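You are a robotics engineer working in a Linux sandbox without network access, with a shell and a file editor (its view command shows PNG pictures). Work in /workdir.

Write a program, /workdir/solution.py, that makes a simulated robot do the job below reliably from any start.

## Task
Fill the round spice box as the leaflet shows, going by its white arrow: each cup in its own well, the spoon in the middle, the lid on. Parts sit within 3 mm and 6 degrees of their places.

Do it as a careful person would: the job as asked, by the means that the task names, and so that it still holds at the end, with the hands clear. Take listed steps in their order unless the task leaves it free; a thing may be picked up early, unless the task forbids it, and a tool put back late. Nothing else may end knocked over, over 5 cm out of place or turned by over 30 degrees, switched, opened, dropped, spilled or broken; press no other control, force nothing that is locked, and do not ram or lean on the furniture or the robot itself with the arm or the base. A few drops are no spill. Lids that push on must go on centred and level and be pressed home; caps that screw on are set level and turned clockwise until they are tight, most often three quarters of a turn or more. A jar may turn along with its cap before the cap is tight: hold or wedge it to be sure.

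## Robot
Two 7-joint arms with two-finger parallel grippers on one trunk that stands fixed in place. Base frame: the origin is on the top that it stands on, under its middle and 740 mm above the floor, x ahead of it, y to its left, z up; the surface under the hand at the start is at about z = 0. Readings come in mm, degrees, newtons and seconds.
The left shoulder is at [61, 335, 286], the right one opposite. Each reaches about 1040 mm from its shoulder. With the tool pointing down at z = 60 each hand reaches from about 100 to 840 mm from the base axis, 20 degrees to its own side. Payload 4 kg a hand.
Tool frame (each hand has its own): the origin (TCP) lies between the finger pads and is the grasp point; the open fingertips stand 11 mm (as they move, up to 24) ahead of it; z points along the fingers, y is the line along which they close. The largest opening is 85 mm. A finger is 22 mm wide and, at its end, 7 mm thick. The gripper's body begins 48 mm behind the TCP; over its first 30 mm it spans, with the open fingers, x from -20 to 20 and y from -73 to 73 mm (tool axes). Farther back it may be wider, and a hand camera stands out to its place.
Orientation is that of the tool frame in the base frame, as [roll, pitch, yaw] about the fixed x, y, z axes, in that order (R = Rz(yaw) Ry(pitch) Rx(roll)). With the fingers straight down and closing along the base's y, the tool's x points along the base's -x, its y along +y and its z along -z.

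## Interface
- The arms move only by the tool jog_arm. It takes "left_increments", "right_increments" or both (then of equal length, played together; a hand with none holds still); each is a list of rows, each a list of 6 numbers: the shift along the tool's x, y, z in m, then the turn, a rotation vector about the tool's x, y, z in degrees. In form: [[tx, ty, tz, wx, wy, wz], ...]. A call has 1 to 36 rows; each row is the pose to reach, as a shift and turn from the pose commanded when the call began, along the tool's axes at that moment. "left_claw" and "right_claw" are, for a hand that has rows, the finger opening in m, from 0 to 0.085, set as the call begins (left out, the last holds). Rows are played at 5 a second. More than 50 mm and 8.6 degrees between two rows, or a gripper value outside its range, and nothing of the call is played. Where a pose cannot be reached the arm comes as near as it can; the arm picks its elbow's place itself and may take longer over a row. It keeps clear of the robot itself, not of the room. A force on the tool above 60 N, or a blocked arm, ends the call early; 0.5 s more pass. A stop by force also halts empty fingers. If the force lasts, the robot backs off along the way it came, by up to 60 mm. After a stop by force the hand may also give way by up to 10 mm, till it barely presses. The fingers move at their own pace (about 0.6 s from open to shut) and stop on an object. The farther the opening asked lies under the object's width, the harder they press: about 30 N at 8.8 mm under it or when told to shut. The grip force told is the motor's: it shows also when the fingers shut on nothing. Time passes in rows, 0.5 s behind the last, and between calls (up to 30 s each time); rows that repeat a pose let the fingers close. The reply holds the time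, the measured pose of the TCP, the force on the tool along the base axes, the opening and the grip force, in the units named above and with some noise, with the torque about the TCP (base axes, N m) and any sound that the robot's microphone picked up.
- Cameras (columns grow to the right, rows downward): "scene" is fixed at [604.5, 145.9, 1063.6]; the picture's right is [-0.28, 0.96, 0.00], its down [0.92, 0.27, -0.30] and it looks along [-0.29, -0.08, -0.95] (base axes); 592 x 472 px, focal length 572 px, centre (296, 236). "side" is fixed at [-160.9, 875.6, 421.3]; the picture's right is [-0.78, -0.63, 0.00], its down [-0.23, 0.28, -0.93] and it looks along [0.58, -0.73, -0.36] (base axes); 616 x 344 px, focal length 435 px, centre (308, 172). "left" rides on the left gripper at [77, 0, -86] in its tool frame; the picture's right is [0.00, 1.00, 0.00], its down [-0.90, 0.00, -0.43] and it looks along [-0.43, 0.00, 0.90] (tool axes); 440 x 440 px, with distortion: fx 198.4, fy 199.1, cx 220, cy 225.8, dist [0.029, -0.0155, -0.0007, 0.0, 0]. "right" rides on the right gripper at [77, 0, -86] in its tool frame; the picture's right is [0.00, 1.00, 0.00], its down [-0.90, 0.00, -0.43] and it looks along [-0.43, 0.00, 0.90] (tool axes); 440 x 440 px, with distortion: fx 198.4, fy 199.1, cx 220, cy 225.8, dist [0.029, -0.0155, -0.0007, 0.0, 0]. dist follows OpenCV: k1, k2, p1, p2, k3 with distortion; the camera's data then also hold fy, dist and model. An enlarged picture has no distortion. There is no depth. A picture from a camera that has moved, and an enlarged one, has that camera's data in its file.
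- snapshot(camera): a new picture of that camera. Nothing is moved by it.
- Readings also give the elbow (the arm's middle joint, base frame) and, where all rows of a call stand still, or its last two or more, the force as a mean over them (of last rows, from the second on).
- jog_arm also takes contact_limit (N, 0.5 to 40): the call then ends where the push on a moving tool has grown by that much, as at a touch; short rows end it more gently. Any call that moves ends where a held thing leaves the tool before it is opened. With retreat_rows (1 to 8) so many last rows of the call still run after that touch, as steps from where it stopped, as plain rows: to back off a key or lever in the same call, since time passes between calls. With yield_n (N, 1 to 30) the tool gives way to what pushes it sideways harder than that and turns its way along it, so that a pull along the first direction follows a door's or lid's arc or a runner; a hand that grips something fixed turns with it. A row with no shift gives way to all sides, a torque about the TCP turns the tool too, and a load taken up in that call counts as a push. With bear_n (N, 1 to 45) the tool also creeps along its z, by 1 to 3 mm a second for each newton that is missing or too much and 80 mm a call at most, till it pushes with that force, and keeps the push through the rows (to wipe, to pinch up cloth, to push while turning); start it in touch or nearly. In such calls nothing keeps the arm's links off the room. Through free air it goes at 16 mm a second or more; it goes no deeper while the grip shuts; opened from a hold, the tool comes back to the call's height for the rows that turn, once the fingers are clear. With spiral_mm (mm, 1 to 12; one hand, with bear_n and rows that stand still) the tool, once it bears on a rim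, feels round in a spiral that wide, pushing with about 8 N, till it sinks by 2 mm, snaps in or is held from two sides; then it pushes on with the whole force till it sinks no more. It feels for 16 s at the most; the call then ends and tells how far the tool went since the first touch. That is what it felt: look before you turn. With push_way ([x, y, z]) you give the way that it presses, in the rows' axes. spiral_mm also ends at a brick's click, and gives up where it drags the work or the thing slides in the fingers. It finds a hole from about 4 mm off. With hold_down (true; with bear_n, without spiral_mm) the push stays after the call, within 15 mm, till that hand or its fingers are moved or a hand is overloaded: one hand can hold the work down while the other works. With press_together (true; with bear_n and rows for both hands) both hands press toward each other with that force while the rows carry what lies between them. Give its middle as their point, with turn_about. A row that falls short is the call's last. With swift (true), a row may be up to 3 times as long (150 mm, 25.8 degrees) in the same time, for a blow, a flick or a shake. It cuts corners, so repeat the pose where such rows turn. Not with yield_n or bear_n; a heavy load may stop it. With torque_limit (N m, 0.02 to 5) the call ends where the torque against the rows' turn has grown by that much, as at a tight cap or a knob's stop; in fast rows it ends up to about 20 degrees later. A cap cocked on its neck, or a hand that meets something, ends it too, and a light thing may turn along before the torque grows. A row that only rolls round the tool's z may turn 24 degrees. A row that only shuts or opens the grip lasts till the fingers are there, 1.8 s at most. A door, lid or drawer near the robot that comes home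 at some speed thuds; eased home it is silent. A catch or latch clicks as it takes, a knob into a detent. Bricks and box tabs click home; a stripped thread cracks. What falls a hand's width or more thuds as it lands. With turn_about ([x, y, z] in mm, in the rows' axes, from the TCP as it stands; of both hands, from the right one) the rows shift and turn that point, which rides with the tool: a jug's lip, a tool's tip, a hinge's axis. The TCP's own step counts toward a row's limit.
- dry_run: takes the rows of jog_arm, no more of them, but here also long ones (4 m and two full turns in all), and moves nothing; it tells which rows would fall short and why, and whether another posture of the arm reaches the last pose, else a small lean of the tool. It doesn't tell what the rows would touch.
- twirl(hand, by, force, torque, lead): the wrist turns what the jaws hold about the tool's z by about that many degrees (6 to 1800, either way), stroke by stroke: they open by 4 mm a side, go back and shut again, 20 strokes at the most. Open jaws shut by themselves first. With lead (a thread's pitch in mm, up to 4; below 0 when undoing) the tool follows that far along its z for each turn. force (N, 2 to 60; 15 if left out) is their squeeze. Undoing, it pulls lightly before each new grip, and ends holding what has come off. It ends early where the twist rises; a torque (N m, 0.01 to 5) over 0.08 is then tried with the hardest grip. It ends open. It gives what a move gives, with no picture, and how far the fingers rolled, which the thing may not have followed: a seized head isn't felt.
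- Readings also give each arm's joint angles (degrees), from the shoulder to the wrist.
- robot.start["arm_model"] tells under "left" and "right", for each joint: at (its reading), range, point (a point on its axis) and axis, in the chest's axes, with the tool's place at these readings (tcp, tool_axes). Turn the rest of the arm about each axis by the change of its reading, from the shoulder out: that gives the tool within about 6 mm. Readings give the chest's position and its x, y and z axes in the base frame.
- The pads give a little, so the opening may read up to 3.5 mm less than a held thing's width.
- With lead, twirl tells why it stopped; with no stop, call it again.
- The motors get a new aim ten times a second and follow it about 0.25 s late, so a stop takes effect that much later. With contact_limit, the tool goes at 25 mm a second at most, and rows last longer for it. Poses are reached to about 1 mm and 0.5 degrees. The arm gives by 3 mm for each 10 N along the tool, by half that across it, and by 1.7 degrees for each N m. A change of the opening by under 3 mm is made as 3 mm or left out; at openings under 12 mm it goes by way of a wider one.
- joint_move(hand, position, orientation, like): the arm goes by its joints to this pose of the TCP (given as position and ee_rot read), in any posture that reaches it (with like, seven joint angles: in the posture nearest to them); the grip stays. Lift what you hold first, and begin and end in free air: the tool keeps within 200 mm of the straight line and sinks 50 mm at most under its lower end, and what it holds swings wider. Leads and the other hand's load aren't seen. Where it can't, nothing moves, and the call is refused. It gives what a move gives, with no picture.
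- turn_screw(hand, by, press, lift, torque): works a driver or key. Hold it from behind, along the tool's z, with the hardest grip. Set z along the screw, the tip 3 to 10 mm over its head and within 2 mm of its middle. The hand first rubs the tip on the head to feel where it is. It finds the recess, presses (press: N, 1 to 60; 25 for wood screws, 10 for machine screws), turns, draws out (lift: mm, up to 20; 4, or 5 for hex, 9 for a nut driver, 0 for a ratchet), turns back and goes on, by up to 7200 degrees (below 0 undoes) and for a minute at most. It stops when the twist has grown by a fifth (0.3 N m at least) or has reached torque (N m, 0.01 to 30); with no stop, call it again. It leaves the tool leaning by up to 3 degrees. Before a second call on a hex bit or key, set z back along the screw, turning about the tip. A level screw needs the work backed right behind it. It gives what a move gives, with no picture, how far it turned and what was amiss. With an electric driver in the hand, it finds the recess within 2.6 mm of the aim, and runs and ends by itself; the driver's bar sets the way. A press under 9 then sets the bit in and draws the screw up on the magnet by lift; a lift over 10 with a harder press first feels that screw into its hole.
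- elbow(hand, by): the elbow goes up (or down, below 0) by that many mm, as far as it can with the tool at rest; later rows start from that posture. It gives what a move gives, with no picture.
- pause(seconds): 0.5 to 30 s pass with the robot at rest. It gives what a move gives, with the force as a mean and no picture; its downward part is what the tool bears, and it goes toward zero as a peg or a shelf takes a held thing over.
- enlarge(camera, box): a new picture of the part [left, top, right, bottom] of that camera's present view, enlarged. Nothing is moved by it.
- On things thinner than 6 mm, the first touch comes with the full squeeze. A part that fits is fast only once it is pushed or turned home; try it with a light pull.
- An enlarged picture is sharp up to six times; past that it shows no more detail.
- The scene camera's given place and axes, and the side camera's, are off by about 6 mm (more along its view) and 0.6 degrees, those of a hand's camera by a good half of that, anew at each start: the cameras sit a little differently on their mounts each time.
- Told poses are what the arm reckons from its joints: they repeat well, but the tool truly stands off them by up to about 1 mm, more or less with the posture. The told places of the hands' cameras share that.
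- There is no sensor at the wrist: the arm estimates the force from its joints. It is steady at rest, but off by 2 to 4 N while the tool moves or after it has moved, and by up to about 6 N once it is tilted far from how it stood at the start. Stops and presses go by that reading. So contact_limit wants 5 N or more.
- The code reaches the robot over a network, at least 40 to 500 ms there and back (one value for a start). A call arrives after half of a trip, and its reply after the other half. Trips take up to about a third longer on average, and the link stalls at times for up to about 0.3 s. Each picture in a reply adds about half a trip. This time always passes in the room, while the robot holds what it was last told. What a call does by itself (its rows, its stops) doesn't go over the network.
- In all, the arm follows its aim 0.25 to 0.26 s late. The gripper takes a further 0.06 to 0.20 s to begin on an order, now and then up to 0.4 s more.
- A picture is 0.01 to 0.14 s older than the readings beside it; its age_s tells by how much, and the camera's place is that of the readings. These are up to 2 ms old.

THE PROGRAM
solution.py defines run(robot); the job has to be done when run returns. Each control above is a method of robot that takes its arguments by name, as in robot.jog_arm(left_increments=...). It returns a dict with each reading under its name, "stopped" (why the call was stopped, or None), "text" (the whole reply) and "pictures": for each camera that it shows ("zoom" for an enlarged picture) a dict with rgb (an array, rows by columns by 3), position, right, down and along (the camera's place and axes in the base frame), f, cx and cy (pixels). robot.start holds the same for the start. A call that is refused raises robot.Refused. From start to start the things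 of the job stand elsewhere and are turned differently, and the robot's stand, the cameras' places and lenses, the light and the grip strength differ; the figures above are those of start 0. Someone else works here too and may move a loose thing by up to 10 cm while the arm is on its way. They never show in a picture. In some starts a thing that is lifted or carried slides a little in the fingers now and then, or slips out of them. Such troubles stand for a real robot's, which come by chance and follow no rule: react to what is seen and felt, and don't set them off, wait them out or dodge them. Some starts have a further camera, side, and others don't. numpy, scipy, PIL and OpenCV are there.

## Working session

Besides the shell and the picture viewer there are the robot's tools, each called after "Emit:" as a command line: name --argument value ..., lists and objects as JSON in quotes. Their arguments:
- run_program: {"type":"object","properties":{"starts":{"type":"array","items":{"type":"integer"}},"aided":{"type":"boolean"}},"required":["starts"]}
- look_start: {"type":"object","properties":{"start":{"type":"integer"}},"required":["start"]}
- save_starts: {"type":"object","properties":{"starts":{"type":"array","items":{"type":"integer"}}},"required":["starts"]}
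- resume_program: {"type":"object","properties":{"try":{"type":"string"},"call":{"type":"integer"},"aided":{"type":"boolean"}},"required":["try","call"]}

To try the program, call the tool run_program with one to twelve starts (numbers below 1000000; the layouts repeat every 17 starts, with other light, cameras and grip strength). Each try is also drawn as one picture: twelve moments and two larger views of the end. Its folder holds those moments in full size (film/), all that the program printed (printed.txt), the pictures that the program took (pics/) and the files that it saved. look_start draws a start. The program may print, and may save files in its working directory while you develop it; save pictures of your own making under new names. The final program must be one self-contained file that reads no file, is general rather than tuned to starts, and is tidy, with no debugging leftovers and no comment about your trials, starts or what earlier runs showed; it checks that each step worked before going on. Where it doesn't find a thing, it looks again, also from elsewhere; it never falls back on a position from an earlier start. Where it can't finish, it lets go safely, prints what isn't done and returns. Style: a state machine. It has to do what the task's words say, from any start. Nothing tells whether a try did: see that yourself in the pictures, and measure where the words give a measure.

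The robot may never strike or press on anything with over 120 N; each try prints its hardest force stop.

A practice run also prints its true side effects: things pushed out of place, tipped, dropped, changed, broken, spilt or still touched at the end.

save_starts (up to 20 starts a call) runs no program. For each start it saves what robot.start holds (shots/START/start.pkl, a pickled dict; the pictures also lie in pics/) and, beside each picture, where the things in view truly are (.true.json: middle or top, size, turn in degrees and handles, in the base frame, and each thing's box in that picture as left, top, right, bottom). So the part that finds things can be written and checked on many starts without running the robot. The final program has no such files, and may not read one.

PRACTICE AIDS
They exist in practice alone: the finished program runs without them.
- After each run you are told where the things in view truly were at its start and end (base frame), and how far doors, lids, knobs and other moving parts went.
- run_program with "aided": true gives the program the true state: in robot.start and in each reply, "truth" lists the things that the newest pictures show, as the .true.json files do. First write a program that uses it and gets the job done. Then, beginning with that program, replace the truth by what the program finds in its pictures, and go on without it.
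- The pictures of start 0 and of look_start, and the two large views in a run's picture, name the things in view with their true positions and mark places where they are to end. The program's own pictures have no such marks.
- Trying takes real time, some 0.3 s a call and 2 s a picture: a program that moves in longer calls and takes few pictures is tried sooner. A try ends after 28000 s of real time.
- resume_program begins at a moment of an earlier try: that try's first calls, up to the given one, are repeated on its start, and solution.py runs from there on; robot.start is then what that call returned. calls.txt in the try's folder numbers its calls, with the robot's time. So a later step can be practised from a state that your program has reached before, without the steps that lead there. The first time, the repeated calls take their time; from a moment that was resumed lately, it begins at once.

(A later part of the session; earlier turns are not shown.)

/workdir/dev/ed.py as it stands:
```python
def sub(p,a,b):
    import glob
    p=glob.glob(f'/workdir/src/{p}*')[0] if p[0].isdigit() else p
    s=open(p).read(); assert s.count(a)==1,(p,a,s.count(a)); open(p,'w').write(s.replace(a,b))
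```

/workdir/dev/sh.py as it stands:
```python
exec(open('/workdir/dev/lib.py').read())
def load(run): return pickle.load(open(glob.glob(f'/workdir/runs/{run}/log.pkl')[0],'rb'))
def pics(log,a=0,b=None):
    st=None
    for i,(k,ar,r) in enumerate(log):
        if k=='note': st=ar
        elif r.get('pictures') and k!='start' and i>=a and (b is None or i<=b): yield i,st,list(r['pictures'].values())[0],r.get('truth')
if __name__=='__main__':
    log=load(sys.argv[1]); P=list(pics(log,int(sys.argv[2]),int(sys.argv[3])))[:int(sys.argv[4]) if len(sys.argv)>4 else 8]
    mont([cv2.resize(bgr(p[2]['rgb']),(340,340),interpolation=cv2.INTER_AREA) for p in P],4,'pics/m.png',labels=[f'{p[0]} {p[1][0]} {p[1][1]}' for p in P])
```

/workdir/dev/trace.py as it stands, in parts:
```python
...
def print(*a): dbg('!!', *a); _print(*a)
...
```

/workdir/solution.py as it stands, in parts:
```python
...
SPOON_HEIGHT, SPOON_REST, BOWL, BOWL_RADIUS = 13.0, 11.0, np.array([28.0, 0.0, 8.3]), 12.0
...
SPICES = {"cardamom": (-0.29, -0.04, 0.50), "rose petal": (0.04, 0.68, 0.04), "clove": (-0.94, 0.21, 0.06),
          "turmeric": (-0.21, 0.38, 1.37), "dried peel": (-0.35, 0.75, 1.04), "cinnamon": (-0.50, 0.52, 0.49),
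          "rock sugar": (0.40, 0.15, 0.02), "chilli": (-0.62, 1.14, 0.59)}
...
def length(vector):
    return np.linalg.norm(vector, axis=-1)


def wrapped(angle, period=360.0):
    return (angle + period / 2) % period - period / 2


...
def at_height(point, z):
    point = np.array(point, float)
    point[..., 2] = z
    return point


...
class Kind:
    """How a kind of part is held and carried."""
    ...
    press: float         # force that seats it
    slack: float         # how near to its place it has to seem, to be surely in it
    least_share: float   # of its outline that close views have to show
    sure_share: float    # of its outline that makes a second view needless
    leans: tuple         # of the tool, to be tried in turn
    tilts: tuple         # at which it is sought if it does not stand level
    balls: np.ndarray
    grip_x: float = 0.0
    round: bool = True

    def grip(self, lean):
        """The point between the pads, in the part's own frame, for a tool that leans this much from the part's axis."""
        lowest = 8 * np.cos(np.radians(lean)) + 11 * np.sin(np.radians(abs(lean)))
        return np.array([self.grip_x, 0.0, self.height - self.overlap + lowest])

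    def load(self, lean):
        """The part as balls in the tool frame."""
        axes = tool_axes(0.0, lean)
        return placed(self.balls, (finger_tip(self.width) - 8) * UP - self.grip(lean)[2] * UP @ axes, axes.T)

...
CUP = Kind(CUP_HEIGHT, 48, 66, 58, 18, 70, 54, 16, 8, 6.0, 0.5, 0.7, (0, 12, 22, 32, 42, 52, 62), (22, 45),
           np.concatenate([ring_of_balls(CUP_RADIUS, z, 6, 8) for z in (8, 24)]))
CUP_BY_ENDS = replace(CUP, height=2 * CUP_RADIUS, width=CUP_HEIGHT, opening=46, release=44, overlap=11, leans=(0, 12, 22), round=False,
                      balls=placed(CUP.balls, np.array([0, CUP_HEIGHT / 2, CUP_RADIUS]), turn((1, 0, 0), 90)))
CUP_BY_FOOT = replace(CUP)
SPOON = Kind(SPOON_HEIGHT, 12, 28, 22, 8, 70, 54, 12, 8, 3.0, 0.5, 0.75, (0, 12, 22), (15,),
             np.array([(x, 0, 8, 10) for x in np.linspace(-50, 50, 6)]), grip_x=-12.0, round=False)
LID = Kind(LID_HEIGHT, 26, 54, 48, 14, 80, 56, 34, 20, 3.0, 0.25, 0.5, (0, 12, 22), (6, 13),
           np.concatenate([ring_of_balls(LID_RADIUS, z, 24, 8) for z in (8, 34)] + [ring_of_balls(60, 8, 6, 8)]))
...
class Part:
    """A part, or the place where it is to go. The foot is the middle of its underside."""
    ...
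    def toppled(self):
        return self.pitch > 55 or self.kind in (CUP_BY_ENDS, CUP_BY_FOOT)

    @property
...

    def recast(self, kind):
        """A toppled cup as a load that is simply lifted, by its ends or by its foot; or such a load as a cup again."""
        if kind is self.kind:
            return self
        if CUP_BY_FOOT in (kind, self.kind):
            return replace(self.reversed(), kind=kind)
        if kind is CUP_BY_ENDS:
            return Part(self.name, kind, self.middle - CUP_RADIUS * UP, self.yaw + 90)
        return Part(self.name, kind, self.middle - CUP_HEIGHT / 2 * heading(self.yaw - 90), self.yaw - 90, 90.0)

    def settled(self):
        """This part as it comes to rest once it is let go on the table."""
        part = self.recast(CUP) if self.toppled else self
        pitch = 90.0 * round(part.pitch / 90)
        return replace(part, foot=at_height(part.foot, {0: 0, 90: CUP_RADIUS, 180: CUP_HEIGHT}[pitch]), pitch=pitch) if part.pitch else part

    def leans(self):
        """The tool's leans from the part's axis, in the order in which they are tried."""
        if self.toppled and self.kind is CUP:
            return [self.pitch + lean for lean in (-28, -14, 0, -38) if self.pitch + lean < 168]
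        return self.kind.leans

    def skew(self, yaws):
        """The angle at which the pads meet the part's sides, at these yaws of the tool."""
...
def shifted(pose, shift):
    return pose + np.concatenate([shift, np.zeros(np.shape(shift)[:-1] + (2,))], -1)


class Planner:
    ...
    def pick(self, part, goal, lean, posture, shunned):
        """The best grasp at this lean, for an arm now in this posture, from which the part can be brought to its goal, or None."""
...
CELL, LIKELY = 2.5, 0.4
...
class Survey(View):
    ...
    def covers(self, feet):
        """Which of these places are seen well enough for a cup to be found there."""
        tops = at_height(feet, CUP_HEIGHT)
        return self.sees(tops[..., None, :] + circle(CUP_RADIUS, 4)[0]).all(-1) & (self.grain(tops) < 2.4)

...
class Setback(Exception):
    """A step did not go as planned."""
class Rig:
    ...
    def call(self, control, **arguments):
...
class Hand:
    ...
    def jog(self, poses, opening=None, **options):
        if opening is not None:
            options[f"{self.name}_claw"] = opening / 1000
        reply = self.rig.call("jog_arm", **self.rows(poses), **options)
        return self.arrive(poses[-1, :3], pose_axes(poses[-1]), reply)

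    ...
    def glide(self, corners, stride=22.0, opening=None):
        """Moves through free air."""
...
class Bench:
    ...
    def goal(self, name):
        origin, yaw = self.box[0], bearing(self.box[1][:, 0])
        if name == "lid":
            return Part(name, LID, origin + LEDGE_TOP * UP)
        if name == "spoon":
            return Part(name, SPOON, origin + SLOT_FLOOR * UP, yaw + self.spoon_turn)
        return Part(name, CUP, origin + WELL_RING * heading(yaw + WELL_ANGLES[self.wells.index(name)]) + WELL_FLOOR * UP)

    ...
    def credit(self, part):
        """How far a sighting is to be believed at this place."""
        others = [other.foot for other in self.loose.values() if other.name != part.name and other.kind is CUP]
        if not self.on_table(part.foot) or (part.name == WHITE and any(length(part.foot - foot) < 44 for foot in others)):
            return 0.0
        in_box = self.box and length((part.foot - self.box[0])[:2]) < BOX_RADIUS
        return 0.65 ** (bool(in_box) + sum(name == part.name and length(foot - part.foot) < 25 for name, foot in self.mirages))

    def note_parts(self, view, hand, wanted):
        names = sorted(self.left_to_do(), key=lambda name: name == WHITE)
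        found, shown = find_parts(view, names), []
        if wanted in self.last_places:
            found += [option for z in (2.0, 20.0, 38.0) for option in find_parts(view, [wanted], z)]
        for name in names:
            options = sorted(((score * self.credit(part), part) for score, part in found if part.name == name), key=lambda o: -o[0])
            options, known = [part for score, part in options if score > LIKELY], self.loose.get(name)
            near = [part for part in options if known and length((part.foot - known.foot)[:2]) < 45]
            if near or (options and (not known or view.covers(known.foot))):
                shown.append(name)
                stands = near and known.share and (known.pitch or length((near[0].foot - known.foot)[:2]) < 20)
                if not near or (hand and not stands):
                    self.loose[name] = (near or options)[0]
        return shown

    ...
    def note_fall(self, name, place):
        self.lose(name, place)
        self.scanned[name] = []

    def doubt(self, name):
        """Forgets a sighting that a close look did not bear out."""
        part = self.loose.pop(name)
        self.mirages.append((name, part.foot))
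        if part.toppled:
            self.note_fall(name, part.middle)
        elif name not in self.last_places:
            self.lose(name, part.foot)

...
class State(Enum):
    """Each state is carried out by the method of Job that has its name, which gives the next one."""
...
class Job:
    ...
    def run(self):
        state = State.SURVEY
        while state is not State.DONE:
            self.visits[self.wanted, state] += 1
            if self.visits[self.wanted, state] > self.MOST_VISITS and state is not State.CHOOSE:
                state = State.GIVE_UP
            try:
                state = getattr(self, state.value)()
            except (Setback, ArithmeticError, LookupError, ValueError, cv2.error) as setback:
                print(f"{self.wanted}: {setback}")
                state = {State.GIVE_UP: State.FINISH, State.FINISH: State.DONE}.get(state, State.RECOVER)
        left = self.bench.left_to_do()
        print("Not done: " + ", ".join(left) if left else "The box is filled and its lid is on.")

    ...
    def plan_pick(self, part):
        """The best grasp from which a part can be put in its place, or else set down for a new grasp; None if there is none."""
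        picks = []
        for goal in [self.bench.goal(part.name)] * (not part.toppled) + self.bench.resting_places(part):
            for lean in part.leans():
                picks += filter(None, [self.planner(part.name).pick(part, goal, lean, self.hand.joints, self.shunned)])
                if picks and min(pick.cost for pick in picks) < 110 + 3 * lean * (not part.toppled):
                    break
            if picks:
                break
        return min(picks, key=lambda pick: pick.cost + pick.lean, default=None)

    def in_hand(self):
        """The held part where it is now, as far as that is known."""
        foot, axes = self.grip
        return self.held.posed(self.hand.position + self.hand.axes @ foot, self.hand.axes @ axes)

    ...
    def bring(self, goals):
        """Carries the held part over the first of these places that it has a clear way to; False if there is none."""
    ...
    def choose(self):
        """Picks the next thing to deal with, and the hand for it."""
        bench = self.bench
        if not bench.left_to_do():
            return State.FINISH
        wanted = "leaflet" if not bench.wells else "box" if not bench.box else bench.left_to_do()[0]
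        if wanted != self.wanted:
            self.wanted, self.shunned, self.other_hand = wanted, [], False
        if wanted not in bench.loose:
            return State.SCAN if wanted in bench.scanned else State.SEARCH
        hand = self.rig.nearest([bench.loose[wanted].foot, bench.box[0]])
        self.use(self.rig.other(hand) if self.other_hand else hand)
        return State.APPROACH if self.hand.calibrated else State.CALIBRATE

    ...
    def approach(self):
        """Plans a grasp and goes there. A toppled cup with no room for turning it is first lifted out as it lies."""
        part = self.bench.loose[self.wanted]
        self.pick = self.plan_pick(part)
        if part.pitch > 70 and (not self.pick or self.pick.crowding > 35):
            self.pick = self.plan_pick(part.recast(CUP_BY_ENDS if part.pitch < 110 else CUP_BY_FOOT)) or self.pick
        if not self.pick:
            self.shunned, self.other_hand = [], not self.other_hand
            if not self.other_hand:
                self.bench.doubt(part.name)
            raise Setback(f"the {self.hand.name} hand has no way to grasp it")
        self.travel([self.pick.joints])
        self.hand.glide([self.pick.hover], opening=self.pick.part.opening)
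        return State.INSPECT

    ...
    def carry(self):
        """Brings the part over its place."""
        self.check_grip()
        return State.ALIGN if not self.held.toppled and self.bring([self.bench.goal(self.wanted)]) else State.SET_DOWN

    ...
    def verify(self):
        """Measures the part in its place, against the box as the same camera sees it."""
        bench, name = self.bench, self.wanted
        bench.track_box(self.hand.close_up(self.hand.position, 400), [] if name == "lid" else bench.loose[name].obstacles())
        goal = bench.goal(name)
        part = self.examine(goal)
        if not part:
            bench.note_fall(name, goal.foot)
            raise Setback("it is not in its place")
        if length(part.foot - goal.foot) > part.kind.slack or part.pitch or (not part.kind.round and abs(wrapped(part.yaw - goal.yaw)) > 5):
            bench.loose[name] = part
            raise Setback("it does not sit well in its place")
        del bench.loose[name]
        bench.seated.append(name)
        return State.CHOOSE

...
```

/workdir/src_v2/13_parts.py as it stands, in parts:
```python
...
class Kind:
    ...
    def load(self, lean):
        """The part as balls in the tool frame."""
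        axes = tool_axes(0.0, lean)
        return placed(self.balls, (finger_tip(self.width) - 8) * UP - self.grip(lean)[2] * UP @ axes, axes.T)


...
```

```bash
cd /workdir; python - <<'E'
exec(open('dev/ed.py').read())
sub('13','''    round: bool = True

''','''    round: bool = True
    makeshift: bool = False  # held so, it has to be set down and grasped anew

''')
sub('13','''leans=(0, 12, 22), round=False,
                      balls=''','''leans=(0, 12, 22),
                      round=False, makeshift=True, balls=''')
sub('13','CUP_BY_FOOT = replace(CUP)','CUP_BY_FOOT = replace(CUP, makeshift=True)')
sub('13','''LID = Kind(''','''SPOON_BY_END = replace(SPOON, opening=24, overlap=6, grip_x=-31.0, makeshift=True)
SPOON_BY_BOWL = replace(SPOON, width=2 * BOWL_RADIUS, opening=38, release=34, overlap=7, grip_x=BOWL[0], makeshift=True)
LID = Kind(''')
sub('13','''        return self.pitch > 55 or self.kind in (CUP_BY_ENDS, CUP_BY_FOOT)
''','''        """Whether it is a cup that does not stand on its foot."""
        return self.name in SPICES and (self.pitch > 55 or self.kind.makeshift)

    @property
    def placeable(self):
        return not (self.toppled or self.kind.makeshift)
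''')
sub('13','''    def recast(self, kind):
        """A toppled cup as a load that is simply lifted, by its ends or by its foot; or such a load as a cup again."""
        if kind is self.kind:
            return self
''','''    def makeshifts(self):
        """Other ways to hold it, for where it lies hemmed in."""
        if self.kind is SPOON:
            return SPOON_BY_END, SPOON_BY_BOWL
        return (CUP_BY_ENDS if self.pitch < 110 else CUP_BY_FOOT,) * (self.pitch > 70)

    def recast(self, kind):
        """This part, held in another way. Held by its ends or its foot, a cup is a load with axes of its own."""
        if kind is self.kind or self.name not in SPICES:
            return replace(self, kind=kind)
''')
sub('13','''        part = self.recast(CUP) if self.toppled else self
''','''        part = self.recast({"spoon": SPOON, "lid": LID}.get(self.name, CUP))
''')
sub('13','''        return self.kind.leans

''','''        return self.kind.leans + (abs(self.pitch),) * (self.name == "spoon" and abs(self.pitch) > 25)

''')
sub('60','''        for goal in [self.bench.goal(part.name)] * (not part.toppled) + ''','''        for goal in [self.bench.goal(part.name)] * part.placeable + ''')
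sub('60','''        """Plans a grasp and goes there. A toppled cup with no room for turning it is first lifted out as it lies."""
        part = self.bench.loose[self.wanted]
        self.pick = self.plan_pick(part)
        if part.pitch > 70 and (not self.pick or self.pick.crowding > 35):
            self.pick = self.plan_pick(part.recast(CUP_BY_ENDS if part.pitch < 110 else CUP_BY_FOOT)) or self.pick
''','''        """Plans a grasp and goes there. A fallen part with little room round it is first lifted out in any way that serves."""
        part = self.bench.loose[self.wanted]
        self.pick = self.plan_pick(part)
        if not self.pick or self.pick.crowding > 35:
            picks = [self.pick] + [self.plan_pick(part.recast(kind)) for kind in part.makeshifts()]
            self.pick = min(filter(None, picks), key=lambda pick: pick.crowding, default=None)
''')
sub('60','''State.ALIGN if not self.held.toppled and self.bring''','''State.ALIGN if self.held.placeable and self.bring''')
sub('60','''        if wanted not in bench.loose:
            return State.SCAN if wanted in bench.scanned else State.SEARCH
''','''        if wanted not in bench.loose or (wanted not in SPICES and bench.scanned.get(wanted) == []):
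            return State.SCAN if wanted in bench.scanned else State.SEARCH
''')
sub('60','''        if length(part.foot - goal.foot) > part.kind.slack or part.pitch or (not part.kind.round and abs(wrapped(part.yaw - goal.yaw)) > 5):
''','''        miss = length(at_height(part.foot, max(part.foot[2], goal.foot[2])) - goal.foot)
        if miss > part.kind.slack or part.pitch or (not part.kind.round and abs(wrapped(part.yaw - goal.yaw)) > 5):
''')
sub('50','''            options = sorted(((score * self.credit(part), part) for score, part in found if part.name == name), key=lambda o: -o[0])
            options, known = [part for score, part in options if score > LIKELY], self.loose.get(name)
            near = [part for part in options if known and length((part.foot - known.foot)[:2]) < 45]
            if near or (options and (not known or view.covers(known.foot))):
''','''            options = sorted(((score * self.credit(part), part) for score, part in found if part.name == name), key=lambda o: -o[0])
            options, known = [part for score, part in options if score > LIKELY], self.loose.get(name)
            near = [part for part in options if known and length((part.foot - known.foot)[:2]) < 45]
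            if near or (options and (not known or (view.covers(known.foot) and not (known.share and name in self.scanned)))):
''')
sub('50','''        if part.toppled:
            self.note_fall(name, part.middle)
''','''        if part.pitch:
            self.note_fall(name, part.middle)
''')
E
grep -n "scanned" src/*.py
cat > dev/inj_slip.py <<'E'


def inject():
    """Lets parts go while they move, several times each, on the way that was planned from where they first lay."""
    rng = np.random.default_rng(); done = Counter(); bring = Job.bring; first = {}
    def truth(self):
        r = self.rig.call('snapshot', camera='scene'); r2 = self.rig.call('snapshot', camera=self.hand.name)
        key = {'spoon': 'spice spoon', 'lid': 'clear lid'}.get(self.wanted, self.wanted + ' cup')
        return ' '.join(f"{[round(c) for c in t['centre']]} tilt {t.get('tilt')}" for t in [t for t in r.get('truth', []) + r2.get('truth', []) if t['name'] == key][-1:])
    def dropping(self, goals):
        name, hand = self.wanted, self.hand
        if done[name] >= WHICH.get(name, 0) or not self.held.placeable or sys._getframe(1).f_code.co_name != 'carry': return bring(self, goals)
        done[name] += 1
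        start = first.setdefault(name, self.in_hand()); goal = goals[0]
        share = rng.uniform(*SPAN)
        spot = Part(name, goal.kind, at_height(start.foot + share * (goal.foot - start.foot) + rng.normal(0, 6, 3), 15), start.yaw + share * wrapped(goal.yaw - start.yaw))
        if not bring(self, [spot]): return bring(self, goals)
        way = (goal.foot - start.foot) * (1, 1, 0); way /= length(way); before = truth(self)
        hand.glide([shifted(hand.pose, -66 * way)])
        hand.jog(shifted(hand.pose, np.outer([11, 33, 55, 77, 88], way)), None) if 0 else None
        hand.jog(shifted(hand.pose, np.outer([20, 42, 64, 86, 100], way)), self.held.kind.release + 8)
        for key in [key for key in self.visits if key[0] == name]: del self.visits[key]
        raise Setback(f'DROP{done[name]} from {before[-8:]} to ' + truth(self))
    Job.bring = dropping
    finish = Job.finish
    def finishing(self):
        self.wanted = 'spoon'; print('end spoon', truth(self)); return finish(self)
    Job.finish = finishing
WHICH, SPAN = {'spoon': 6, 'lid': 3}, (0.45, 1.0)
E
cat src/*.py dev/trace.py dev/inj_slip.py > solution.py; python -c "import ast;ast.parse(open('solution.py').read())"
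```

```text
src/50_bench.py:18:        self.scanned = {}                         # the places scanned for each part that fell
src/50_bench.py:133:            if near or (options and (not known or (view.covers(known.foot) and not (known.share and name in self.scanned)))):
src/50_bench.py:191:        self.scanned[name] = []
src/50_bench.py:211:        """Where to scan for a fallen part: first where it fell, then the nearest ground that is neither bare nor scanned."""
src/50_bench.py:212:        place, done = self.last_places[name], self.scanned[name]
src/60_job.py:178:        if wanted not in bench.loose or (wanted not in SPICES and bench.scanned.get(wanted) == []):
src/60_job.py:179:            return State.SCAN if wanted in bench.scanned else State.SEARCH
src/60_job.py:216:            bench.scanned[name].pop()
```

Emit:
run_program --starts '[333,334,335,336,337,338]' --aided true

```text
start 333: the program ran to its end; ended at 429 s after 234 calls; force stops 0; side effects: none; picture: runs/026_start333/film.png
truly, at the start (base frame, mm): spice box middle [302.0, -145.0, 10.0], turned -92.0 degrees; turmeric cup middle [256.0, 40.0, 20.0], turned -90.0 degrees; clove cup middle [420.0, 204.0, 20.0], turned -90.0 degrees; rose petal cup middle [162.0, 191.0, 16.0], turned -29.0 degrees; cardamom cup middle [339.0, 219.0, 20.0], turned -93.0 degrees; chilli cup middle [420.0, 122.0, 20.0], turned -90.0 degrees; rock sugar cup middle [177.0, 95.0, 16.0], turned -67.0 degrees; cinnamon cup middle [338.0, 40.0, 20.0], turned -90.0 degrees; dried peel cup middle [420.0, 40.0, 20.0], turned -90.0 degrees; spice spoon middle [338.0, 122.0, 18.0], turned -90.0 degrees; clear lid middle [324.0, -405.0, 31.0], turned -91.0 degrees; spice box leaflet middle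 [570.0, -148.0, 133.0], turned -90.0 degrees; cup tray middle [338.0, 122.0, 7.0], turned -90.0 degrees; napkin middle [265.0, 343.0, 20.0], its own corners [[274.0, 357.0, 1.0], [168.0, 287.0, 3.0], [165.0, 383.0, 8.0], [269.0, 318.0, 54.0]], 19% lying open
truly, at the end (base frame, mm): spice box middle [302.0, -145.0, 10.0], turned -92.0 degrees; turmeric cup middle [329.0, -219.0, 24.0], turned -66.0 degrees; clove cup middle [374.0, -178.0, 24.0], turned -98.0 degrees; rose petal cup middle [375.0, -118.0, 24.0], turned -14.0 degrees; cardamom cup middle [335.0, -73.0, 24.0], turned -117.0 degrees; chilli cup middle [276.0, -72.0, 24.0], turned -89.0 degrees; rock sugar cup middle [231.0, -112.0, 24.0], turned -63.0 degrees; cinnamon cup middle [229.0, -172.0, 24.0], turned -44.0 degrees; dried peel cup middle [270.0, -216.0, 24.0], turned 62.0 degrees; spice spoon middle [328.0, 40.0, 15.0], turned -86.0 degrees; clear lid middle [324.0, -405.0, 31.0], turned -91.0 degrees; spice box leaflet middle [570.0, -148.0, 133.0], turned -90.0 degrees; cup tray middle [338.0, 122.0, 7.0], turned -90.0 degrees; napkin middle [265.0, 343.0, 20.0], its own corners [[274.0, 357.0, 1.0], [168.0, 287.0, 3.0], [165.0, 383.0, 8.0], [269.0, 318.0, 54.0]], 19% lying open
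spoon: DROP1 from ] tilt 1 to [328, 40, 15] tilt 8
Traceback (most recent call last):
  File "solution.py", line 2249, in run
    Job(Recorder(robot)).run()
    ~~~~~~~~~~~~~~~~~~~~~~~~^^
  File "solution.py", line 1827, in run
    state = getattr(self, state.value)()
  File "solution.py", line 2216, in g
    try: return f(self)
                ~^^^^^^
  File "solution.py", line 2026, in approach
    self.pick = self.plan_pick(part)
                ~~~~~~~~~~~~~~^^^^^^
  File "solution.py", line 1902, in plan_pick
    for lean in part.leans():
                ~~~~~~~~~~^^
  File "solution.py", line 414, in leans
    return self.kind.leans + (abs(self.pitch),) * (self.name == "spoon" and abs(self.pitch) > 25)
                             ~~~~~~~~~~~~~~~~~~~^~~~~~~~~~~~~~~~~~~~~~~~~~~~~~~~~~~~~~~~~~~~~~~~~
TypeError: can't multiply sequence by non-int of type 'numpy.bool'

start 334: the program ran to its end; ended at 229 s after 97 calls; force stops 0; side effects: none; picture: runs/026_start334/film.png
truly, at the start (base frame, mm): spice box middle [358.0, 58.0, 10.0], turned -86.0 degrees; turmeric cup middle [306.0, 240.0, 20.0], turned -90.0 degrees; clove cup middle [470.0, 404.0, 20.0], turned -90.0 degrees; rose petal cup middle [128.0, 455.0, 16.0], turned 115.0 degrees; cardamom cup middle [388.0, 404.0, 20.0], turned -90.0 degrees; chilli cup middle [470.0, 322.0, 20.0], turned -90.0 degrees; rock sugar cup middle [306.0, 372.0, 20.0], turned 176.0 degrees; cinnamon cup middle [388.0, 240.0, 20.0], turned -90.0 degrees; dried peel cup middle [470.0, 240.0, 20.0], turned -90.0 degrees; spice spoon middle [388.0, 322.0, 18.0], turned -90.0 degrees; clear lid middle [379.0, -212.0, 31.0], turned -81.0 degrees; napkin middle [315.0, 543.0, 20.0], its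 own corners [[324.0, 557.0, 1.0], [218.0, 487.0, 3.0], [215.0, 583.0, 8.0], [319.0, 518.0, 54.0]], 19% lying open; spice box leaflet middle [621.0, 36.0, 133.0], turned -90.0 degrees; cup tray middle [388.0, 322.0, 7.0], turned -90.0 degrees
truly, at the end (base frame, mm): spice box middle [358.0, 58.0, 10.0], turned -86.0 degrees; turmeric cup middle [306.0, 240.0, 20.0], turned -90.0 degrees; clove cup middle [470.0, 404.0, 20.0], turned -90.0 degrees; rose petal cup middle [185.0, 224.0, 24.0], turned 116.0 degrees; cardamom cup middle [382.0, 132.0, 24.0], turned -134.0 degrees; chilli cup middle [470.0, 322.0, 20.0], turned -90.0 degrees; rock sugar cup middle [306.0, 372.0, 20.0], turned 176.0 degrees; cinnamon cup middle [388.0, 240.0, 20.0], turned -90.0 degrees; dried peel cup middle [470.0, 240.0, 20.0], turned -90.0 degrees; spice spoon middle [388.0, 322.0, 18.0], turned -90.0 degrees; clear lid middle [379.0, -212.0, 31.0], turned -81.0 degrees; cup tray middle [388.0, 322.0, 7.0], turned -90.0 degrees; napkin middle [315.0, 543.0, 20.0], its own corners [[324.0, 557.0, 1.0], [218.0, 487.0, 3.0], [215.0, 583.0, 8.0], [319.0, 518.0, 54.0]], 19% lying open; spice box leaflet middle [621.0, 36.0, 133.0], turned -90.0 degrees
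rose petal: stopped in row 20 (left hand): the held thing left the tool; the commanded pose is now the measured one
rose petal: stopped in row 10 (left hand): the held thing left the tool; the commanded pose is now the measured one
rose petal: stopped in row 5 (left hand): the held thing left the tool; the commanded pose is now the measured one
Traceback (most recent call last):
  File "solution.py", line 2249, in run
    Job(Recorder(robot)).run()
    ~~~~~~~~~~~~~~~~~~~~~~~~^^
  File "solution.py", line 1827, in run
    state = getattr(self, state.value)()
  File "solution.py", line 2216, in g
    try: return f(self)
                ~^^^^^^
  File "solution.py", line 2028, in approach
    picks = [self.pick] + [self.plan_pick(part.recast(kind)) for kind in part.makeshifts()]
                                                                         ~~~~~~~~~~~~~~~^^
  File "solution.py", line 392, in makeshifts
    return (CUP_BY_ENDS if self.pitch < 110 else CUP_BY_FOOT,) * (self.pitch > 70)
           ~~~~~~~~~~~~~~~~~~~~~~~~~~~~~~~~~~~~~~~~~~~~~~~~~~~~^~~~~~~~~~~~~~~~~~~
TypeError: can't multiply sequence by non-int of type 'numpy.bool'

start 335: the program ran to its end; ended at 465 s after 235 calls; force stops 0; side effects: none; picture: runs/026_start335/film.png
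truly, at the start (base frame, mm): spice box middle [374.0, -51.0, 10.0], turned -85.0 degrees; turmeric cup middle [212.0, 179.0, 16.0], turned -154.0 degrees; clove cup middle [470.0, 304.0, 20.0], turned -90.0 degrees; rose petal cup middle [306.0, 304.0, 20.0], turned -90.0 degrees; cardamom cup middle [388.0, 304.0, 20.0], turned -90.0 degrees; chilli cup middle [485.0, 209.0, 20.0], turned -161.0 degrees; rock sugar cup middle [174.0, 258.0, 16.0], turned -160.0 degrees; cinnamon cup middle [388.0, 140.0, 20.0], turned -90.0 degrees; dried peel cup middle [470.0, 140.0, 20.0], turned -90.0 degrees; spice spoon middle [388.0, 222.0, 18.0], turned -90.0 degrees; clear lid middle [394.0, -314.0, 31.0], turned -92.0 degrees; spice box leaflet middle [627.0, -59.0, 133.0], turned -89.0 degrees; cup tray middle [388.0, 222.0, 7.0], turned -90.0 degrees; napkin middle [315.0, 443.0, 20.0], its own corners [[324.0, 457.0, 1.0], [218.0, 387.0, 3.0], [215.0, 483.0, 8.0], [319.0, 418.0, 54.0]], 19% lying open
truly, at the end (base frame, mm): spice box middle [374.0, -51.0, 10.0], turned -85.0 degrees; turmeric cup middle [410.0, -121.0, 24.0], turned -66.0 degrees; clove cup middle [448.0, -75.0, 24.0], turned -96.0 degrees; rose petal cup middle [443.0, -16.0, 24.0], turned -94.0 degrees; cardamom cup middle [398.0, 23.0, 24.0], turned -126.0 degrees; chilli cup middle [339.0, 18.0, 24.0], turned -157.0 degrees; rock sugar cup middle [300.0, -27.0, 24.0], turned 158.0 degrees; cinnamon cup middle [305.0, -87.0, 24.0], turned -174.0 degrees; dried peel cup middle [350.0, -125.0, 24.0], turned -128.0 degrees; spice spoon middle [384.0, 127.0, 16.0], turned -94.0 degrees; clear lid middle [394.0, -314.0, 31.0], turned -92.0 degrees; napkin middle [315.0, 443.0, 20.0], its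 own corners [[324.0, 457.0, 1.0], [218.0, 387.0, 3.0], [215.0, 483.0, 8.0], [319.0, 418.0, 54.0]], 19% lying open; cup tray middle [388.0, 222.0, 7.0], turned -90.0 degrees
spoon: DROP1 from ] tilt 0 to [384, 127, 16] tilt 10
Traceback (most recent call last):
  File "solution.py", line 2249, in run
    Job(Recorder(robot)).run()
    ~~~~~~~~~~~~~~~~~~~~~~~~^^
  File "solution.py", line 1827, in run
    state = getattr(self, state.value)()
  File "solution.py", line 2216, in g
    try: return f(self)
                ~^^^^^^
  File "solution.py", line 2026, in approach
    self.pick = self.plan_pick(part)
                ~~~~~~~~~~~~~~^^^^^^
  File "solution.py", line 1902, in plan_pick
    for lean in part.leans():
                ~~~~~~~~~~^^
  File "solution.py", line 414, in leans
    return self.kind.leans + (abs(self.pitch),) * (self.name == "spoon" and abs(self.pitch) > 25)
                             ~~~~~~~~~~~~~~~~~~~^~~~~~~~~~~~~~~~~~~~~~~~~~~~~~~~~~~~~~~~~~~~~~~~~
TypeError: can't multiply sequence by non-int of type 'numpy.bool'

start 336: the program ran to its end; ended at 454 s after 240 calls; force stops 0; side effects: none; picture: runs/026_start336/film.png
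truly, at the start (base frame, mm): spice box middle [318.0, -2.0, 10.0], turned -89.0 degrees; turmeric cup middle [256.0, 190.0, 20.0], turned -90.0 degrees; clove cup middle [420.0, 354.0, 20.0], turned -90.0 degrees; rose petal cup middle [256.0, 354.0, 20.0], turned -90.0 degrees; cardamom cup middle [338.0, 354.0, 20.0], turned -90.0 degrees; chilli cup middle [395.0, 287.0, 20.0], turned 105.0 degrees; rock sugar cup middle [269.0, 282.0, 20.0], turned 148.0 degrees; cinnamon cup middle [338.0, 190.0, 20.0], turned -90.0 degrees; dried peel cup middle [420.0, 190.0, 20.0], turned -90.0 degrees; spice spoon middle [338.0, 272.0, 18.0], turned -90.0 degrees; clear lid middle [319.0, -257.0, 31.0], turned -90.0 degrees; spice box leaflet middle [570.0, 2.0, 133.0], turned -90.0 degrees; napkin middle [265.0, 493.0, 20.0], its own corners [[274.0, 507.0, 1.0], [168.0, 437.0, 3.0], [165.0, 533.0, 8.0], [269.0, 468.0, 54.0]], 19% lying open; cup tray middle [338.0, 272.0, 7.0], turned -90.0 degrees
truly, at the end (base frame, mm): spice box middle [318.0, -3.0, 10.0], turned -89.0 degrees; turmeric cup middle [348.0, -75.0, 24.0], turned -169.0 degrees; clove cup middle [391.0, -32.0, 24.0], turned -106.0 degrees; rose petal cup middle [390.0, 27.0, 24.0], turned -142.0 degrees; cardamom cup middle [347.0, 70.0, 24.0], turned -138.0 degrees; chilli cup middle [288.0, 68.0, 24.0], turned 108.0 degrees; rock sugar cup middle [246.0, 26.0, 24.0], turned 74.0 degrees; cinnamon cup middle [246.0, -33.0, 24.0], turned -90.0 degrees; dried peel cup middle [289.0, -75.0, 24.0], turned -112.0 degrees; spice spoon middle [319.0, 112.0, 23.0], turned -90.0 degrees; clear lid middle [319.0, -257.0, 31.0], turned -90.0 degrees; napkin middle [265.0, 493.0, 20.0], its own corners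 [[274.0, 507.0, 1.0], [168.0, 437.0, 3.0], [165.0, 533.0, 8.0], [269.0, 468.0, 54.0]], 19% lying open; cup tray middle [338.0, 272.0, 7.0], turned -90.0 degrees
spoon: DROP1 from ] tilt 1 to [319, 112, 23] tilt 32
Traceback (most recent call last):
  File "solution.py", line 2249, in run
    Job(Recorder(robot)).run()
    ~~~~~~~~~~~~~~~~~~~~~~~~^^
  File "solution.py", line 1827, in run
    state = getattr(self, state.value)()
  File "solution.py", line 2216, in g
    try: return f(self)
                ~^^^^^^
  File "solution.py", line 2026, in approach
    self.pick = self.plan_pick(part)
                ~~~~~~~~~~~~~~^^^^^^
  File "solution.py", line 1902, in plan_pick
    for lean in part.leans():
                ~~~~~~~~~~^^
  File "solution.py", line 414, in leans
    return self.kind.leans + (abs(self.pitch),) * (self.name == "spoon" and abs(self.pitch) > 25)
                             ~~~~~~~~~~~~~~~~~~~^~~~~~~~~~~~~~~~~~~~~~~~~~~~~~~~~~~~~~~~~~~~~~~~~
TypeError: can't multiply sequence by non-int of type 'numpy.bool'

start 337: the program ran to its end; ended at 752 s after 403 calls; force stops 0; side effects: none; picture: runs/026_start337/film.png
truly, at the start (base frame, mm): spice box middle [383.0, -155.0, 10.0], turned -88.0 degrees; turmeric cup middle [306.0, 40.0, 20.0], turned -90.0 degrees; clove cup middle [470.0, 204.0, 20.0], turned -90.0 degrees; rose petal cup middle [168.0, 263.0, 16.0], turned -67.0 degrees; cardamom cup middle [407.0, 202.0, 20.0], turned -84.0 degrees; chilli cup middle [449.0, 128.0, 20.0], turned 24.0 degrees; rock sugar cup middle [85.0, 231.0, 16.0], turned 44.0 degrees; cinnamon cup middle [388.0, 40.0, 20.0], turned -90.0 degrees; dried peel cup middle [470.0, 40.0, 20.0], turned -90.0 degrees; spice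 spoon middle [388.0, 122.0, 18.0], turned -90.0 degrees; clear lid middle [371.0, -410.0, 31.0], turned -92.0 degrees; spice box leaflet middle [620.0, -148.0, 133.0], turned -90.0 degrees; cup tray middle [388.0, 122.0, 7.0], turned -90.0 degrees; napkin middle [315.0, 343.0, 20.0], its own corners [[324.0, 357.0, 1.0], [218.0, 287.0, 3.0], [215.0, 383.0, 8.0], [319.0, 318.0, 54.0]], 19% lying open
truly, at the end (base frame, mm): spice box middle [383.0, -155.0, 10.0], turned -88.0 degrees; turmeric cup middle [416.0, -226.0, 24.0], turned 178.0 degrees; clove cup middle [457.0, -183.0, 24.0], turned -117.0 degrees; rose petal cup middle [454.0, -122.0, 24.0], turned 133.0 degrees; cardamom cup middle [410.0, -82.0, 24.0], turned -114.0 degrees; chilli cup middle [350.0, -84.0, 24.0], turned 29.0 degrees; rock sugar cup middle [309.0, -127.0, 24.0], turned 29.0 degrees; cinnamon cup middle [312.0, -187.0, 24.0], turned -91.0 degrees; dried peel cup middle [356.0, -228.0, 24.0], turned -92.0 degrees; spice spoon middle [383.0, -154.0, 22.0], turned -88.0 degrees; clear lid middle [383.0, -154.0, 43.0], turned -4.0 degrees; napkin middle [315.0, 343.0, 20.0], its own corners [[324.0, 357.0, 1.0], [218.0, 287.0, 3.0], [215.0, 383.0, 8.0], [319.0, 318.0, 54.0]], 19% lying open; cup tray middle [388.0, 122.0, 7.0], turned -90.0 degrees
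rock sugar: stopped in row 10 (left hand): the held thing left the tool; the commanded pose is now the measured one
lid: DROP1 from ] tilt 0 to [372, -349, 51] tilt 11
lid: DROP2 from ] tilt 0 to [373, -250, 52] tilt 11
lid: it is not where it was seen
lid: DROP3 from ] tilt 2 to [357, -318, 51] tilt 11
end spoon [383, -154, 22] tilt 0
The box is filled and its lid is on.

start 338: the program ran to its end; ended at 641 s after 357 calls; force stops 0; side effects: none; picture: runs/026_start338/film.png
truly, at the start (base frame, mm): spice box middle [355.0, -65.0, 10.0], turned -93.0 degrees; turmeric cup middle [212.0, 98.0, 16.0], turned -99.0 degrees; clove cup middle [474.0, 317.0, 20.0], turned 13.0 degrees; rose petal cup middle [302.0, 292.0, 20.0], turned -160.0 degrees; cardamom cup middle [388.0, 304.0, 20.0], turned -90.0 degrees; chilli cup middle [441.0, 240.0, 20.0], turned -89.0 degrees; rock sugar cup middle [176.0, 271.0, 16.0], turned 146.0 degrees; cinnamon cup middle [388.0, 140.0, 20.0], turned -90.0 degrees; dried peel cup middle [470.0, 140.0, 20.0], turned -90.0 degrees; spice spoon middle [388.0, 222.0, 18.0], turned -90.0 degrees; clear lid middle [388.0, -318.0, 31.0], turned -90.0 degrees; spice box leaflet middle [620.0, -48.0, 133.0], turned -90.0 degrees; napkin middle [315.0, 443.0, 20.0], its own corners [[324.0, 457.0, 1.0], [218.0, 387.0, 3.0], [215.0, 483.0, 8.0], [319.0, 418.0, 54.0]], 19% lying open; cup tray middle [388.0, 222.0, 7.0], turned -90.0 degrees
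truly, at the end (base frame, mm): spice box middle [357.0, -66.0, 10.0], turned -93.0 degrees; turmeric cup middle [383.0, -139.0, 24.0], turned -99.0 degrees; clove cup middle [426.0, -100.0, 24.0], turned 7.0 degrees; rose petal cup middle [431.0, -39.0, 24.0], turned 172.0 degrees; cardamom cup middle [391.0, 4.0, 24.0], turned -126.0 degrees; chilli cup middle [332.0, 7.0, 24.0], turned -92.0 degrees; rock sugar cup middle [287.0, -32.0, 24.0], turned 104.0 degrees; cinnamon cup middle [283.0, -91.0, 24.0], turned 173.0 degrees; dried peel cup middle [323.0, -137.0, 24.0], turned -120.0 degrees; spice spoon middle [357.0, -66.0, 22.0], turned -93.0 degrees; clear lid middle [357.0, -65.0, 43.0], turned -21.0 degrees; napkin middle [315.0, 443.0, 20.0], its own corners [[324.0, 457.0, 1.0], [218.0, 387.0, 3.0], [215.0, 483.0, 8.0], [319.0, 418.0, 54.0]], 19% lying open; cup tray middle [388.0, 222.0, 7.0], turned -90.0 degrees
chilli: stopped in row 8 (left hand): the held thing left the tool; the commanded pose is now the measured one
lid: stopped in row 10 (right hand): the held thing left the tool; the commanded pose is now the measured one
lid: DROP2 from ] tilt 0 to [379, -183, 54] tilt 12
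lid: DROP3 from ] tilt 0 to [380, -252, 51] tilt 11
end spoon [357, -66, 22] tilt 0
The box is filled and its lid is on.
```

```bash
cd /workdir; python - <<'E'
exec(open('dev/ed.py').read())
sub('13','''        return (CUP_BY_ENDS if self.pitch < 110 else CUP_BY_FOOT,) * (self.pitch > 70)
''','''        return () if self.pitch < 70 else (CUP_BY_ENDS if self.pitch < 110 else CUP_BY_FOOT,)
''')
sub('13','''        return self.kind.leans + (abs(self.pitch),) * (self.name == "spoon" and abs(self.pitch) > 25)
''','''        return (*self.kind.leans, abs(self.pitch)) if self.name == "spoon" and abs(self.pitch) > 25 else self.kind.leans
''')
sub('dev/inj_slip.py',"rng.normal(0, 6, 3), 15)","rng.normal(0, 6, 3), 50)")
sub('dev/inj_slip.py',"        hand.jog(shifted(hand.pose, np.outer([11, 33, 55, 77, 88], way)), None) if 0 else None\n","")
E
grep -n " \* (\| \* bool\| \* part\." src/*.py | grep "\] \*\|,) \*" ; sed -n '/rose petal/,$p' runs/026_start334/out.txt | cut -c1-150 | head -60; cat dev/moves.py | head -30
```

```text
src/12_room.py:36:    upper = shoulder + np.linspace(0, 1, 7)[:-1, None] * (elbow - shoulder)
src/12_room.py:37:    fore = elbow + np.linspace(0, 1, 6)[:, None] * (wrist - elbow)
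src/12_room.py:78:        return length(points - start - share[..., None] * (end - start)) - radius
src/14_plan.py:7:    return start[..., None, :] + np.linspace(0, 1, count)[:, None] * (end - start)[..., None, :]
src/22_fit.py:54:    score = response[:, 1:-1] * peaks * np.exp(-0.5 * (offsets[1:-1] / reach) ** 2) * (np.abs(offsets[1:-1]) <= reach)
src/22_fit.py:63:    samples = points[:, None] + np.linspace(0.025, 0.85, 26)[:, None] * (view.position - points)[:, None]
src/24_find.py:129:            for guess in guesses + [known] * bool(known and guesses)]
src/40_hand.py:101:            shares = np.cumsum([0.5] + [1] * (count - 1) + [0.5]) / count if count > 1 else np.ones(1)
src/40_hand.py:102:            steps.append(start + shares[:, None] * (end - start))
src/60_job.py:125:        for goal in [self.bench.goal(part.name)] * part.placeable + self.bench.resting_places(part):
1 t=20 cpu=12.9 leaflet survey wells ['cardamom', 'rose petal', 'clove', 'turmeric', 'dried peel', 'cinnamon', 'rock sugar', 'chilli'] missing ['rose 
9 t=54 cpu=5.1 cardamom calibrate [0.44, 1.25, -7.69, -0.15, 0.04, 0.02] [358.4  58.1   0. ]
24 t=62 cpu=0.7 cardamom approach [390.  407.5  37.5 320.    0. ] lean 0 CUP crowd 6 cost 44
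      measure at [388.5 404.3   4.4] d=[ 0.2 -0.1  0.3] rot=[-0.  -0.1 -0. ] share=0.94
27 t=62 cpu=0.9 cardamom inspect [388.5 404.2   4.4] yaw -72 pitch 0
      measure at [388.6 404.1   4.2] d=[ 0.   0.  -0.2] rot=[ 0.  -0.1 -0. ] share=0.92
30 t=74 cpu=0.1 cardamom grasp 
36 t=79 cpu=0.9 cardamom carry 
      fit_box at [358.2  58.4  -0.1] d=[-0.2  0.3 -0.1] rot=[-0. -0. -0.] share=0.93
      held at [382.1 132.6  53.5] d=[-0.5  0.2 -0.4] rot=[-0.2 -0.3 -0. ]
39 t=79 cpu=0.3 cardamom align 
42 t=87 cpu=0.0 cardamom seat [ 0.3 -0.2  0.3] w 48.0
46 t=91 cpu=0.0 cardamom release 
      fit_box at [358.   58.3  -0.1] d=[-0.2 -0.1 -0.1] rot=[-0. -0.  0.] share=0.92
      measure at [382.4 131.9   8.3] d=[ 0.  -0.1  0.1] rot=[-0.  -0.1 -0. ] share=1.00
49 t=91 cpu=0.2 cardamom verify 
53 t=106 cpu=2.1 rose petal search 
58 t=113 cpu=0.8 rose petal approach [135.4 458.9  40.1 210.   32. ] lean 32 CUP crowd 4 cost 87
      measure at [128.3 455.7   0.6] d=[-0.  -0.  -0.1] rot=[-0.  0.  0.] share=1.00
61 t=113 cpu=0.5 rose petal inspect [128.3 455.6   0.6] yaw -13 pitch 0
      measure at [128.2 455.6   0.3] d=[ 0.1  0.  -0.3] rot=[-0.  0.  0.] share=0.88
64 t=124 cpu=0.1 rose petal grasp 
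   # 72 jog_arm stopped: stopped in row 20 (left hand): the held thing left the tool; the commanded pose is now the measured one
70 t=130 cpu=1.1 rose petal carry 
!! rose petal: stopped in row 20 (left hand): the held thing left the tool; the commanded pose is now the measured one
73 t=132 cpu=1.4 rose petal recover 
77 t=152 cpu=0.6 rose petal approach [209.1 307.6  39.9 170.   22. ] lean 22 CUP crowd 4 cost 111
      measure at [203.5 308.7   0.5] d=[ 0.   0.  -0.1] rot=[ 0. -0. -0.] share=1.00
80 t=152 cpu=0.5 rose petal inspect [203.5 308.7   0.5] yaw -119 pitch 0
      measure at [203.5 308.9   0.2] d=[0. 0. 0.] rot=[ 0. -0. -0.] share=0.94
83 t=163 cpu=0.1 rose petal grasp 
   # 91 jog_arm stopped: stopped in row 10 (left hand): the held thing left the tool; the commanded pose is now the measured one
89 t=166 cpu=1.0 rose petal carry 
!! rose petal: stopped in row 10 (left hand): the held thing left the tool; the commanded pose is now the measured one
92 t=169 cpu=1.0 rose petal recover 
96 t=174 cpu=0.7 rose petal approach [203.2 244.8  39.7 150.   22. ] lean 22 CUP crowd 4 cost 73
      measure at [198.4 247.5   0.6] d=[ 0.   0.  -0.1] rot=[ 0. -0. -0.] share=1.00
99 t=174 cpu=1.0 rose petal inspect [198.5 247.5   0.6] yaw -40 pitch 0
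      measure at [198.6 247.5   0.4] d=[0. 0. 0.] rot=[ 0. -0. -0.] share=0.96
102 t=185 cpu=0.1 rose petal grasp 
   # 110 jog_arm stopped: stopped in row 5 (left hand): the held thing left the tool; the commanded pose is now the measured one
108 t=188 cpu=1.0 rose petal carry 
!! rose petal: stopped in row 5 (left hand): the held thing left the tool; the commanded pose is now the measured one
111 t=190 cpu=1.5 rose petal recover 
      toppled [185.5 223.4  23.8] yaw 27 pitch 91 share 0.63
      openness yaw 27: -1.00
      openness yaw 207: 0.71
115 t=226 cpu=11.5 rose petal scan middle [185.5 223.4  23.8] yaw 207 pitch 89
!! EXC Traceback (most recent call last):
  File "solution.py", line 2216, in g
    try: return f(self)
                ~^^^^^^
  File "solution.py", line 2028, in approach
    picks = [self.pick] + [self.plan_pick(part.recast(kind)) for kind in part.makeshifts()]
                                                                         ~~~~~~~~~~~~~~~^^
  File "solution.py", line 392, in makeshifts
    return (CUP_BY_ENDS if self.pitch < 110 else CUP_BY_FOOT,) * (self.pitch > 70)
           ~~~~~~~~~~~~~~~~~~~~~~~~~~~~~~~~~~~~~~~~~~~~~~~~~~~~^~~~~~~~~~~~~~~~~~~
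TypeError: can't multiply sequence by non-int of type 'numpy.bool'

exec(open('/workdir/dev/sh.py').read().split("if __name__")[0])
for d in sorted(glob.glob(f'/workdir/runs/{sys.argv[1]}_*')):
    log=load(d.split('/')[-1]); last={}; st=None; held=None
    for i,(k,a,r) in enumerate(log):
        if k=='note': st=a; continue
        for t in r.get('truth',[]) or []:
            c=np.array(t['centre']); n=t['name']
            if n in last and length((c-last[n])[:2])>8 and abs(c[2]-last[n][2])<5 and c[2]<35 and st:
                h=st[2]; print(d.split('/')[-1],i,k,st[:2],n,last[n],c,'tool',r.get(f'{h}_position'),'prev',prev)
            last[n]=c
        if st and st[2] and f'{st[2]}_position' in r: prev=(k,r[f'{st[2]}_position'])
```

```bash
cd /workdir; export OMP_NUM_THREADS=1; python - <<'E'
import sys; sys.argv=['x']
exec(open('/workdir/dev/rp.py').read())
log=load('026_start334')
for i in list(range(34,39))+list(range(68,73))+list(range(87,92))+list(range(106,111)):
    k,a,r=log[i]
    if k!='jog_arm': continue
    t=[t for t in r.get('truth',[]) if t['name'] in('rose petal cup' if i>50 else 'cardamom cup')]
    print(i,len(a['left_increments']),r['clock'],r['left_position'],r['left_width'],r['left_gripper_force'],r['left_wrist_force'],[(x['centre'],x['tilt']) for x in t], r['text'][-90:] if r['stopped'] else '')
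log=load('026_start338'); last=None
for i,(k,a,r) in enumerate(log):
    if k=='note': st=a[:2]; continue
    t=[t for t in r.get('truth',[]) if t['name']=='spice box']
    if t and (last is None or length(np.array(t[0]['centre'])-last)>0.9): last=np.array(t[0]['centre']); print(i,st if i else '',last)
E
```

```text
34 4 71.1 [388.3, 403.9, 39.9] 48.0 31.6 [1.5, -0.6, -1.1] [([388.0, 404.0, 20.0], 0)] 
35 9 73.7 [388.3, 403.9, 89.7] 48.0 31.4 [1.4, -0.5, -1.9] [([388.0, 404.0, 70.0], 0)] 
38 16 78.8 [381.7, 132.1, 89.4] 48.0 32.3 [1.6, -2.4, -1.9] [([382.0, 132.0, 69.0], 1)] 
68 4 121.1 [134.7, 459.2, 38.6] 47.6 33.1 [3.5, -0.9, -1.4] [([128.0, 455.0, 16.0], 0)] 
69 9 123.7 [134.5, 459.0, 92.1] 47.6 33.4 [2.4, -1.7, -2.0] [([127.0, 455.0, 69.0], 0)] 
72 20 129.7 [243.3, 256.6, 92.2] 38.0 0.0 [1.9, -2.0, -2.9] [([200.0, 308.0, 17.0], 3)] w 20 (left hand): the held thing left the tool; the commanded pose is now the measured one
87 4 160.2 [208.4, 307.8, 39.1] 48.0 33.4 [2.3, -2.7, -1.4] [([203.0, 309.0, 16.0], 0)] 
88 9 162.7 [208.4, 307.7, 92.2] 48.0 33.4 [1.7, -2.7, -3.4] [([203.0, 309.0, 69.0], 0)] 
91 15 166.4 [223.6, 210.2, 92.3] 38.0 0.1 [2.3, -1.3, -2.5] [([198.0, 247.0, 16.0], 0)] w 10 (left hand): the held thing left the tool; the commanded pose is now the measured one
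106 4 182.7 [202.9, 245.1, 38.8] 48.0 32.7 [0.6, -2.6, -1.0] [([198.0, 248.0, 16.0], 0)] 
107 9 185.2 [203.2, 245.0, 92.3] 48.0 33.1 [0.5, -4.4, -3.6] [([198.0, 248.0, 70.0], 0)] 
110 23 187.9 [216.1, 171.7, 92.4] 38.0 0.0 [2.7, -2.5, -3.0] [([185.0, 223.0, 25.0], 91)] ow 5 (left hand): the held thing left the tool; the commanded pose is now the measured one
0  [355. -65.  10.]
74 ('seat', 'rose petal') [357. -66.  10.]
```

```bash
cd /workdir; python - <<'E'
exec(open('dev/ed.py').read())
sub('13','''        return not (self.toppled or self.kind.makeshift)
''','''        return not self.toppled and not self.kind.makeshift
''')
sub('60','''(Setback, ArithmeticError, LookupError, ValueError, cv2.error)''','''(Setback, ArithmeticError, LookupError, TypeError, ValueError, cv2.error)''')
E
cat src/*.py dev/trace.py dev/inj_slip.py > solution.py; echo "WHICH, SPAN = {'spoon': 7, 'lid': 2}, (0.5, 1.0)" >> solution.py; python -c "import ast;ast.parse(open('solution.py').read())"
```

```text
(no output)
```

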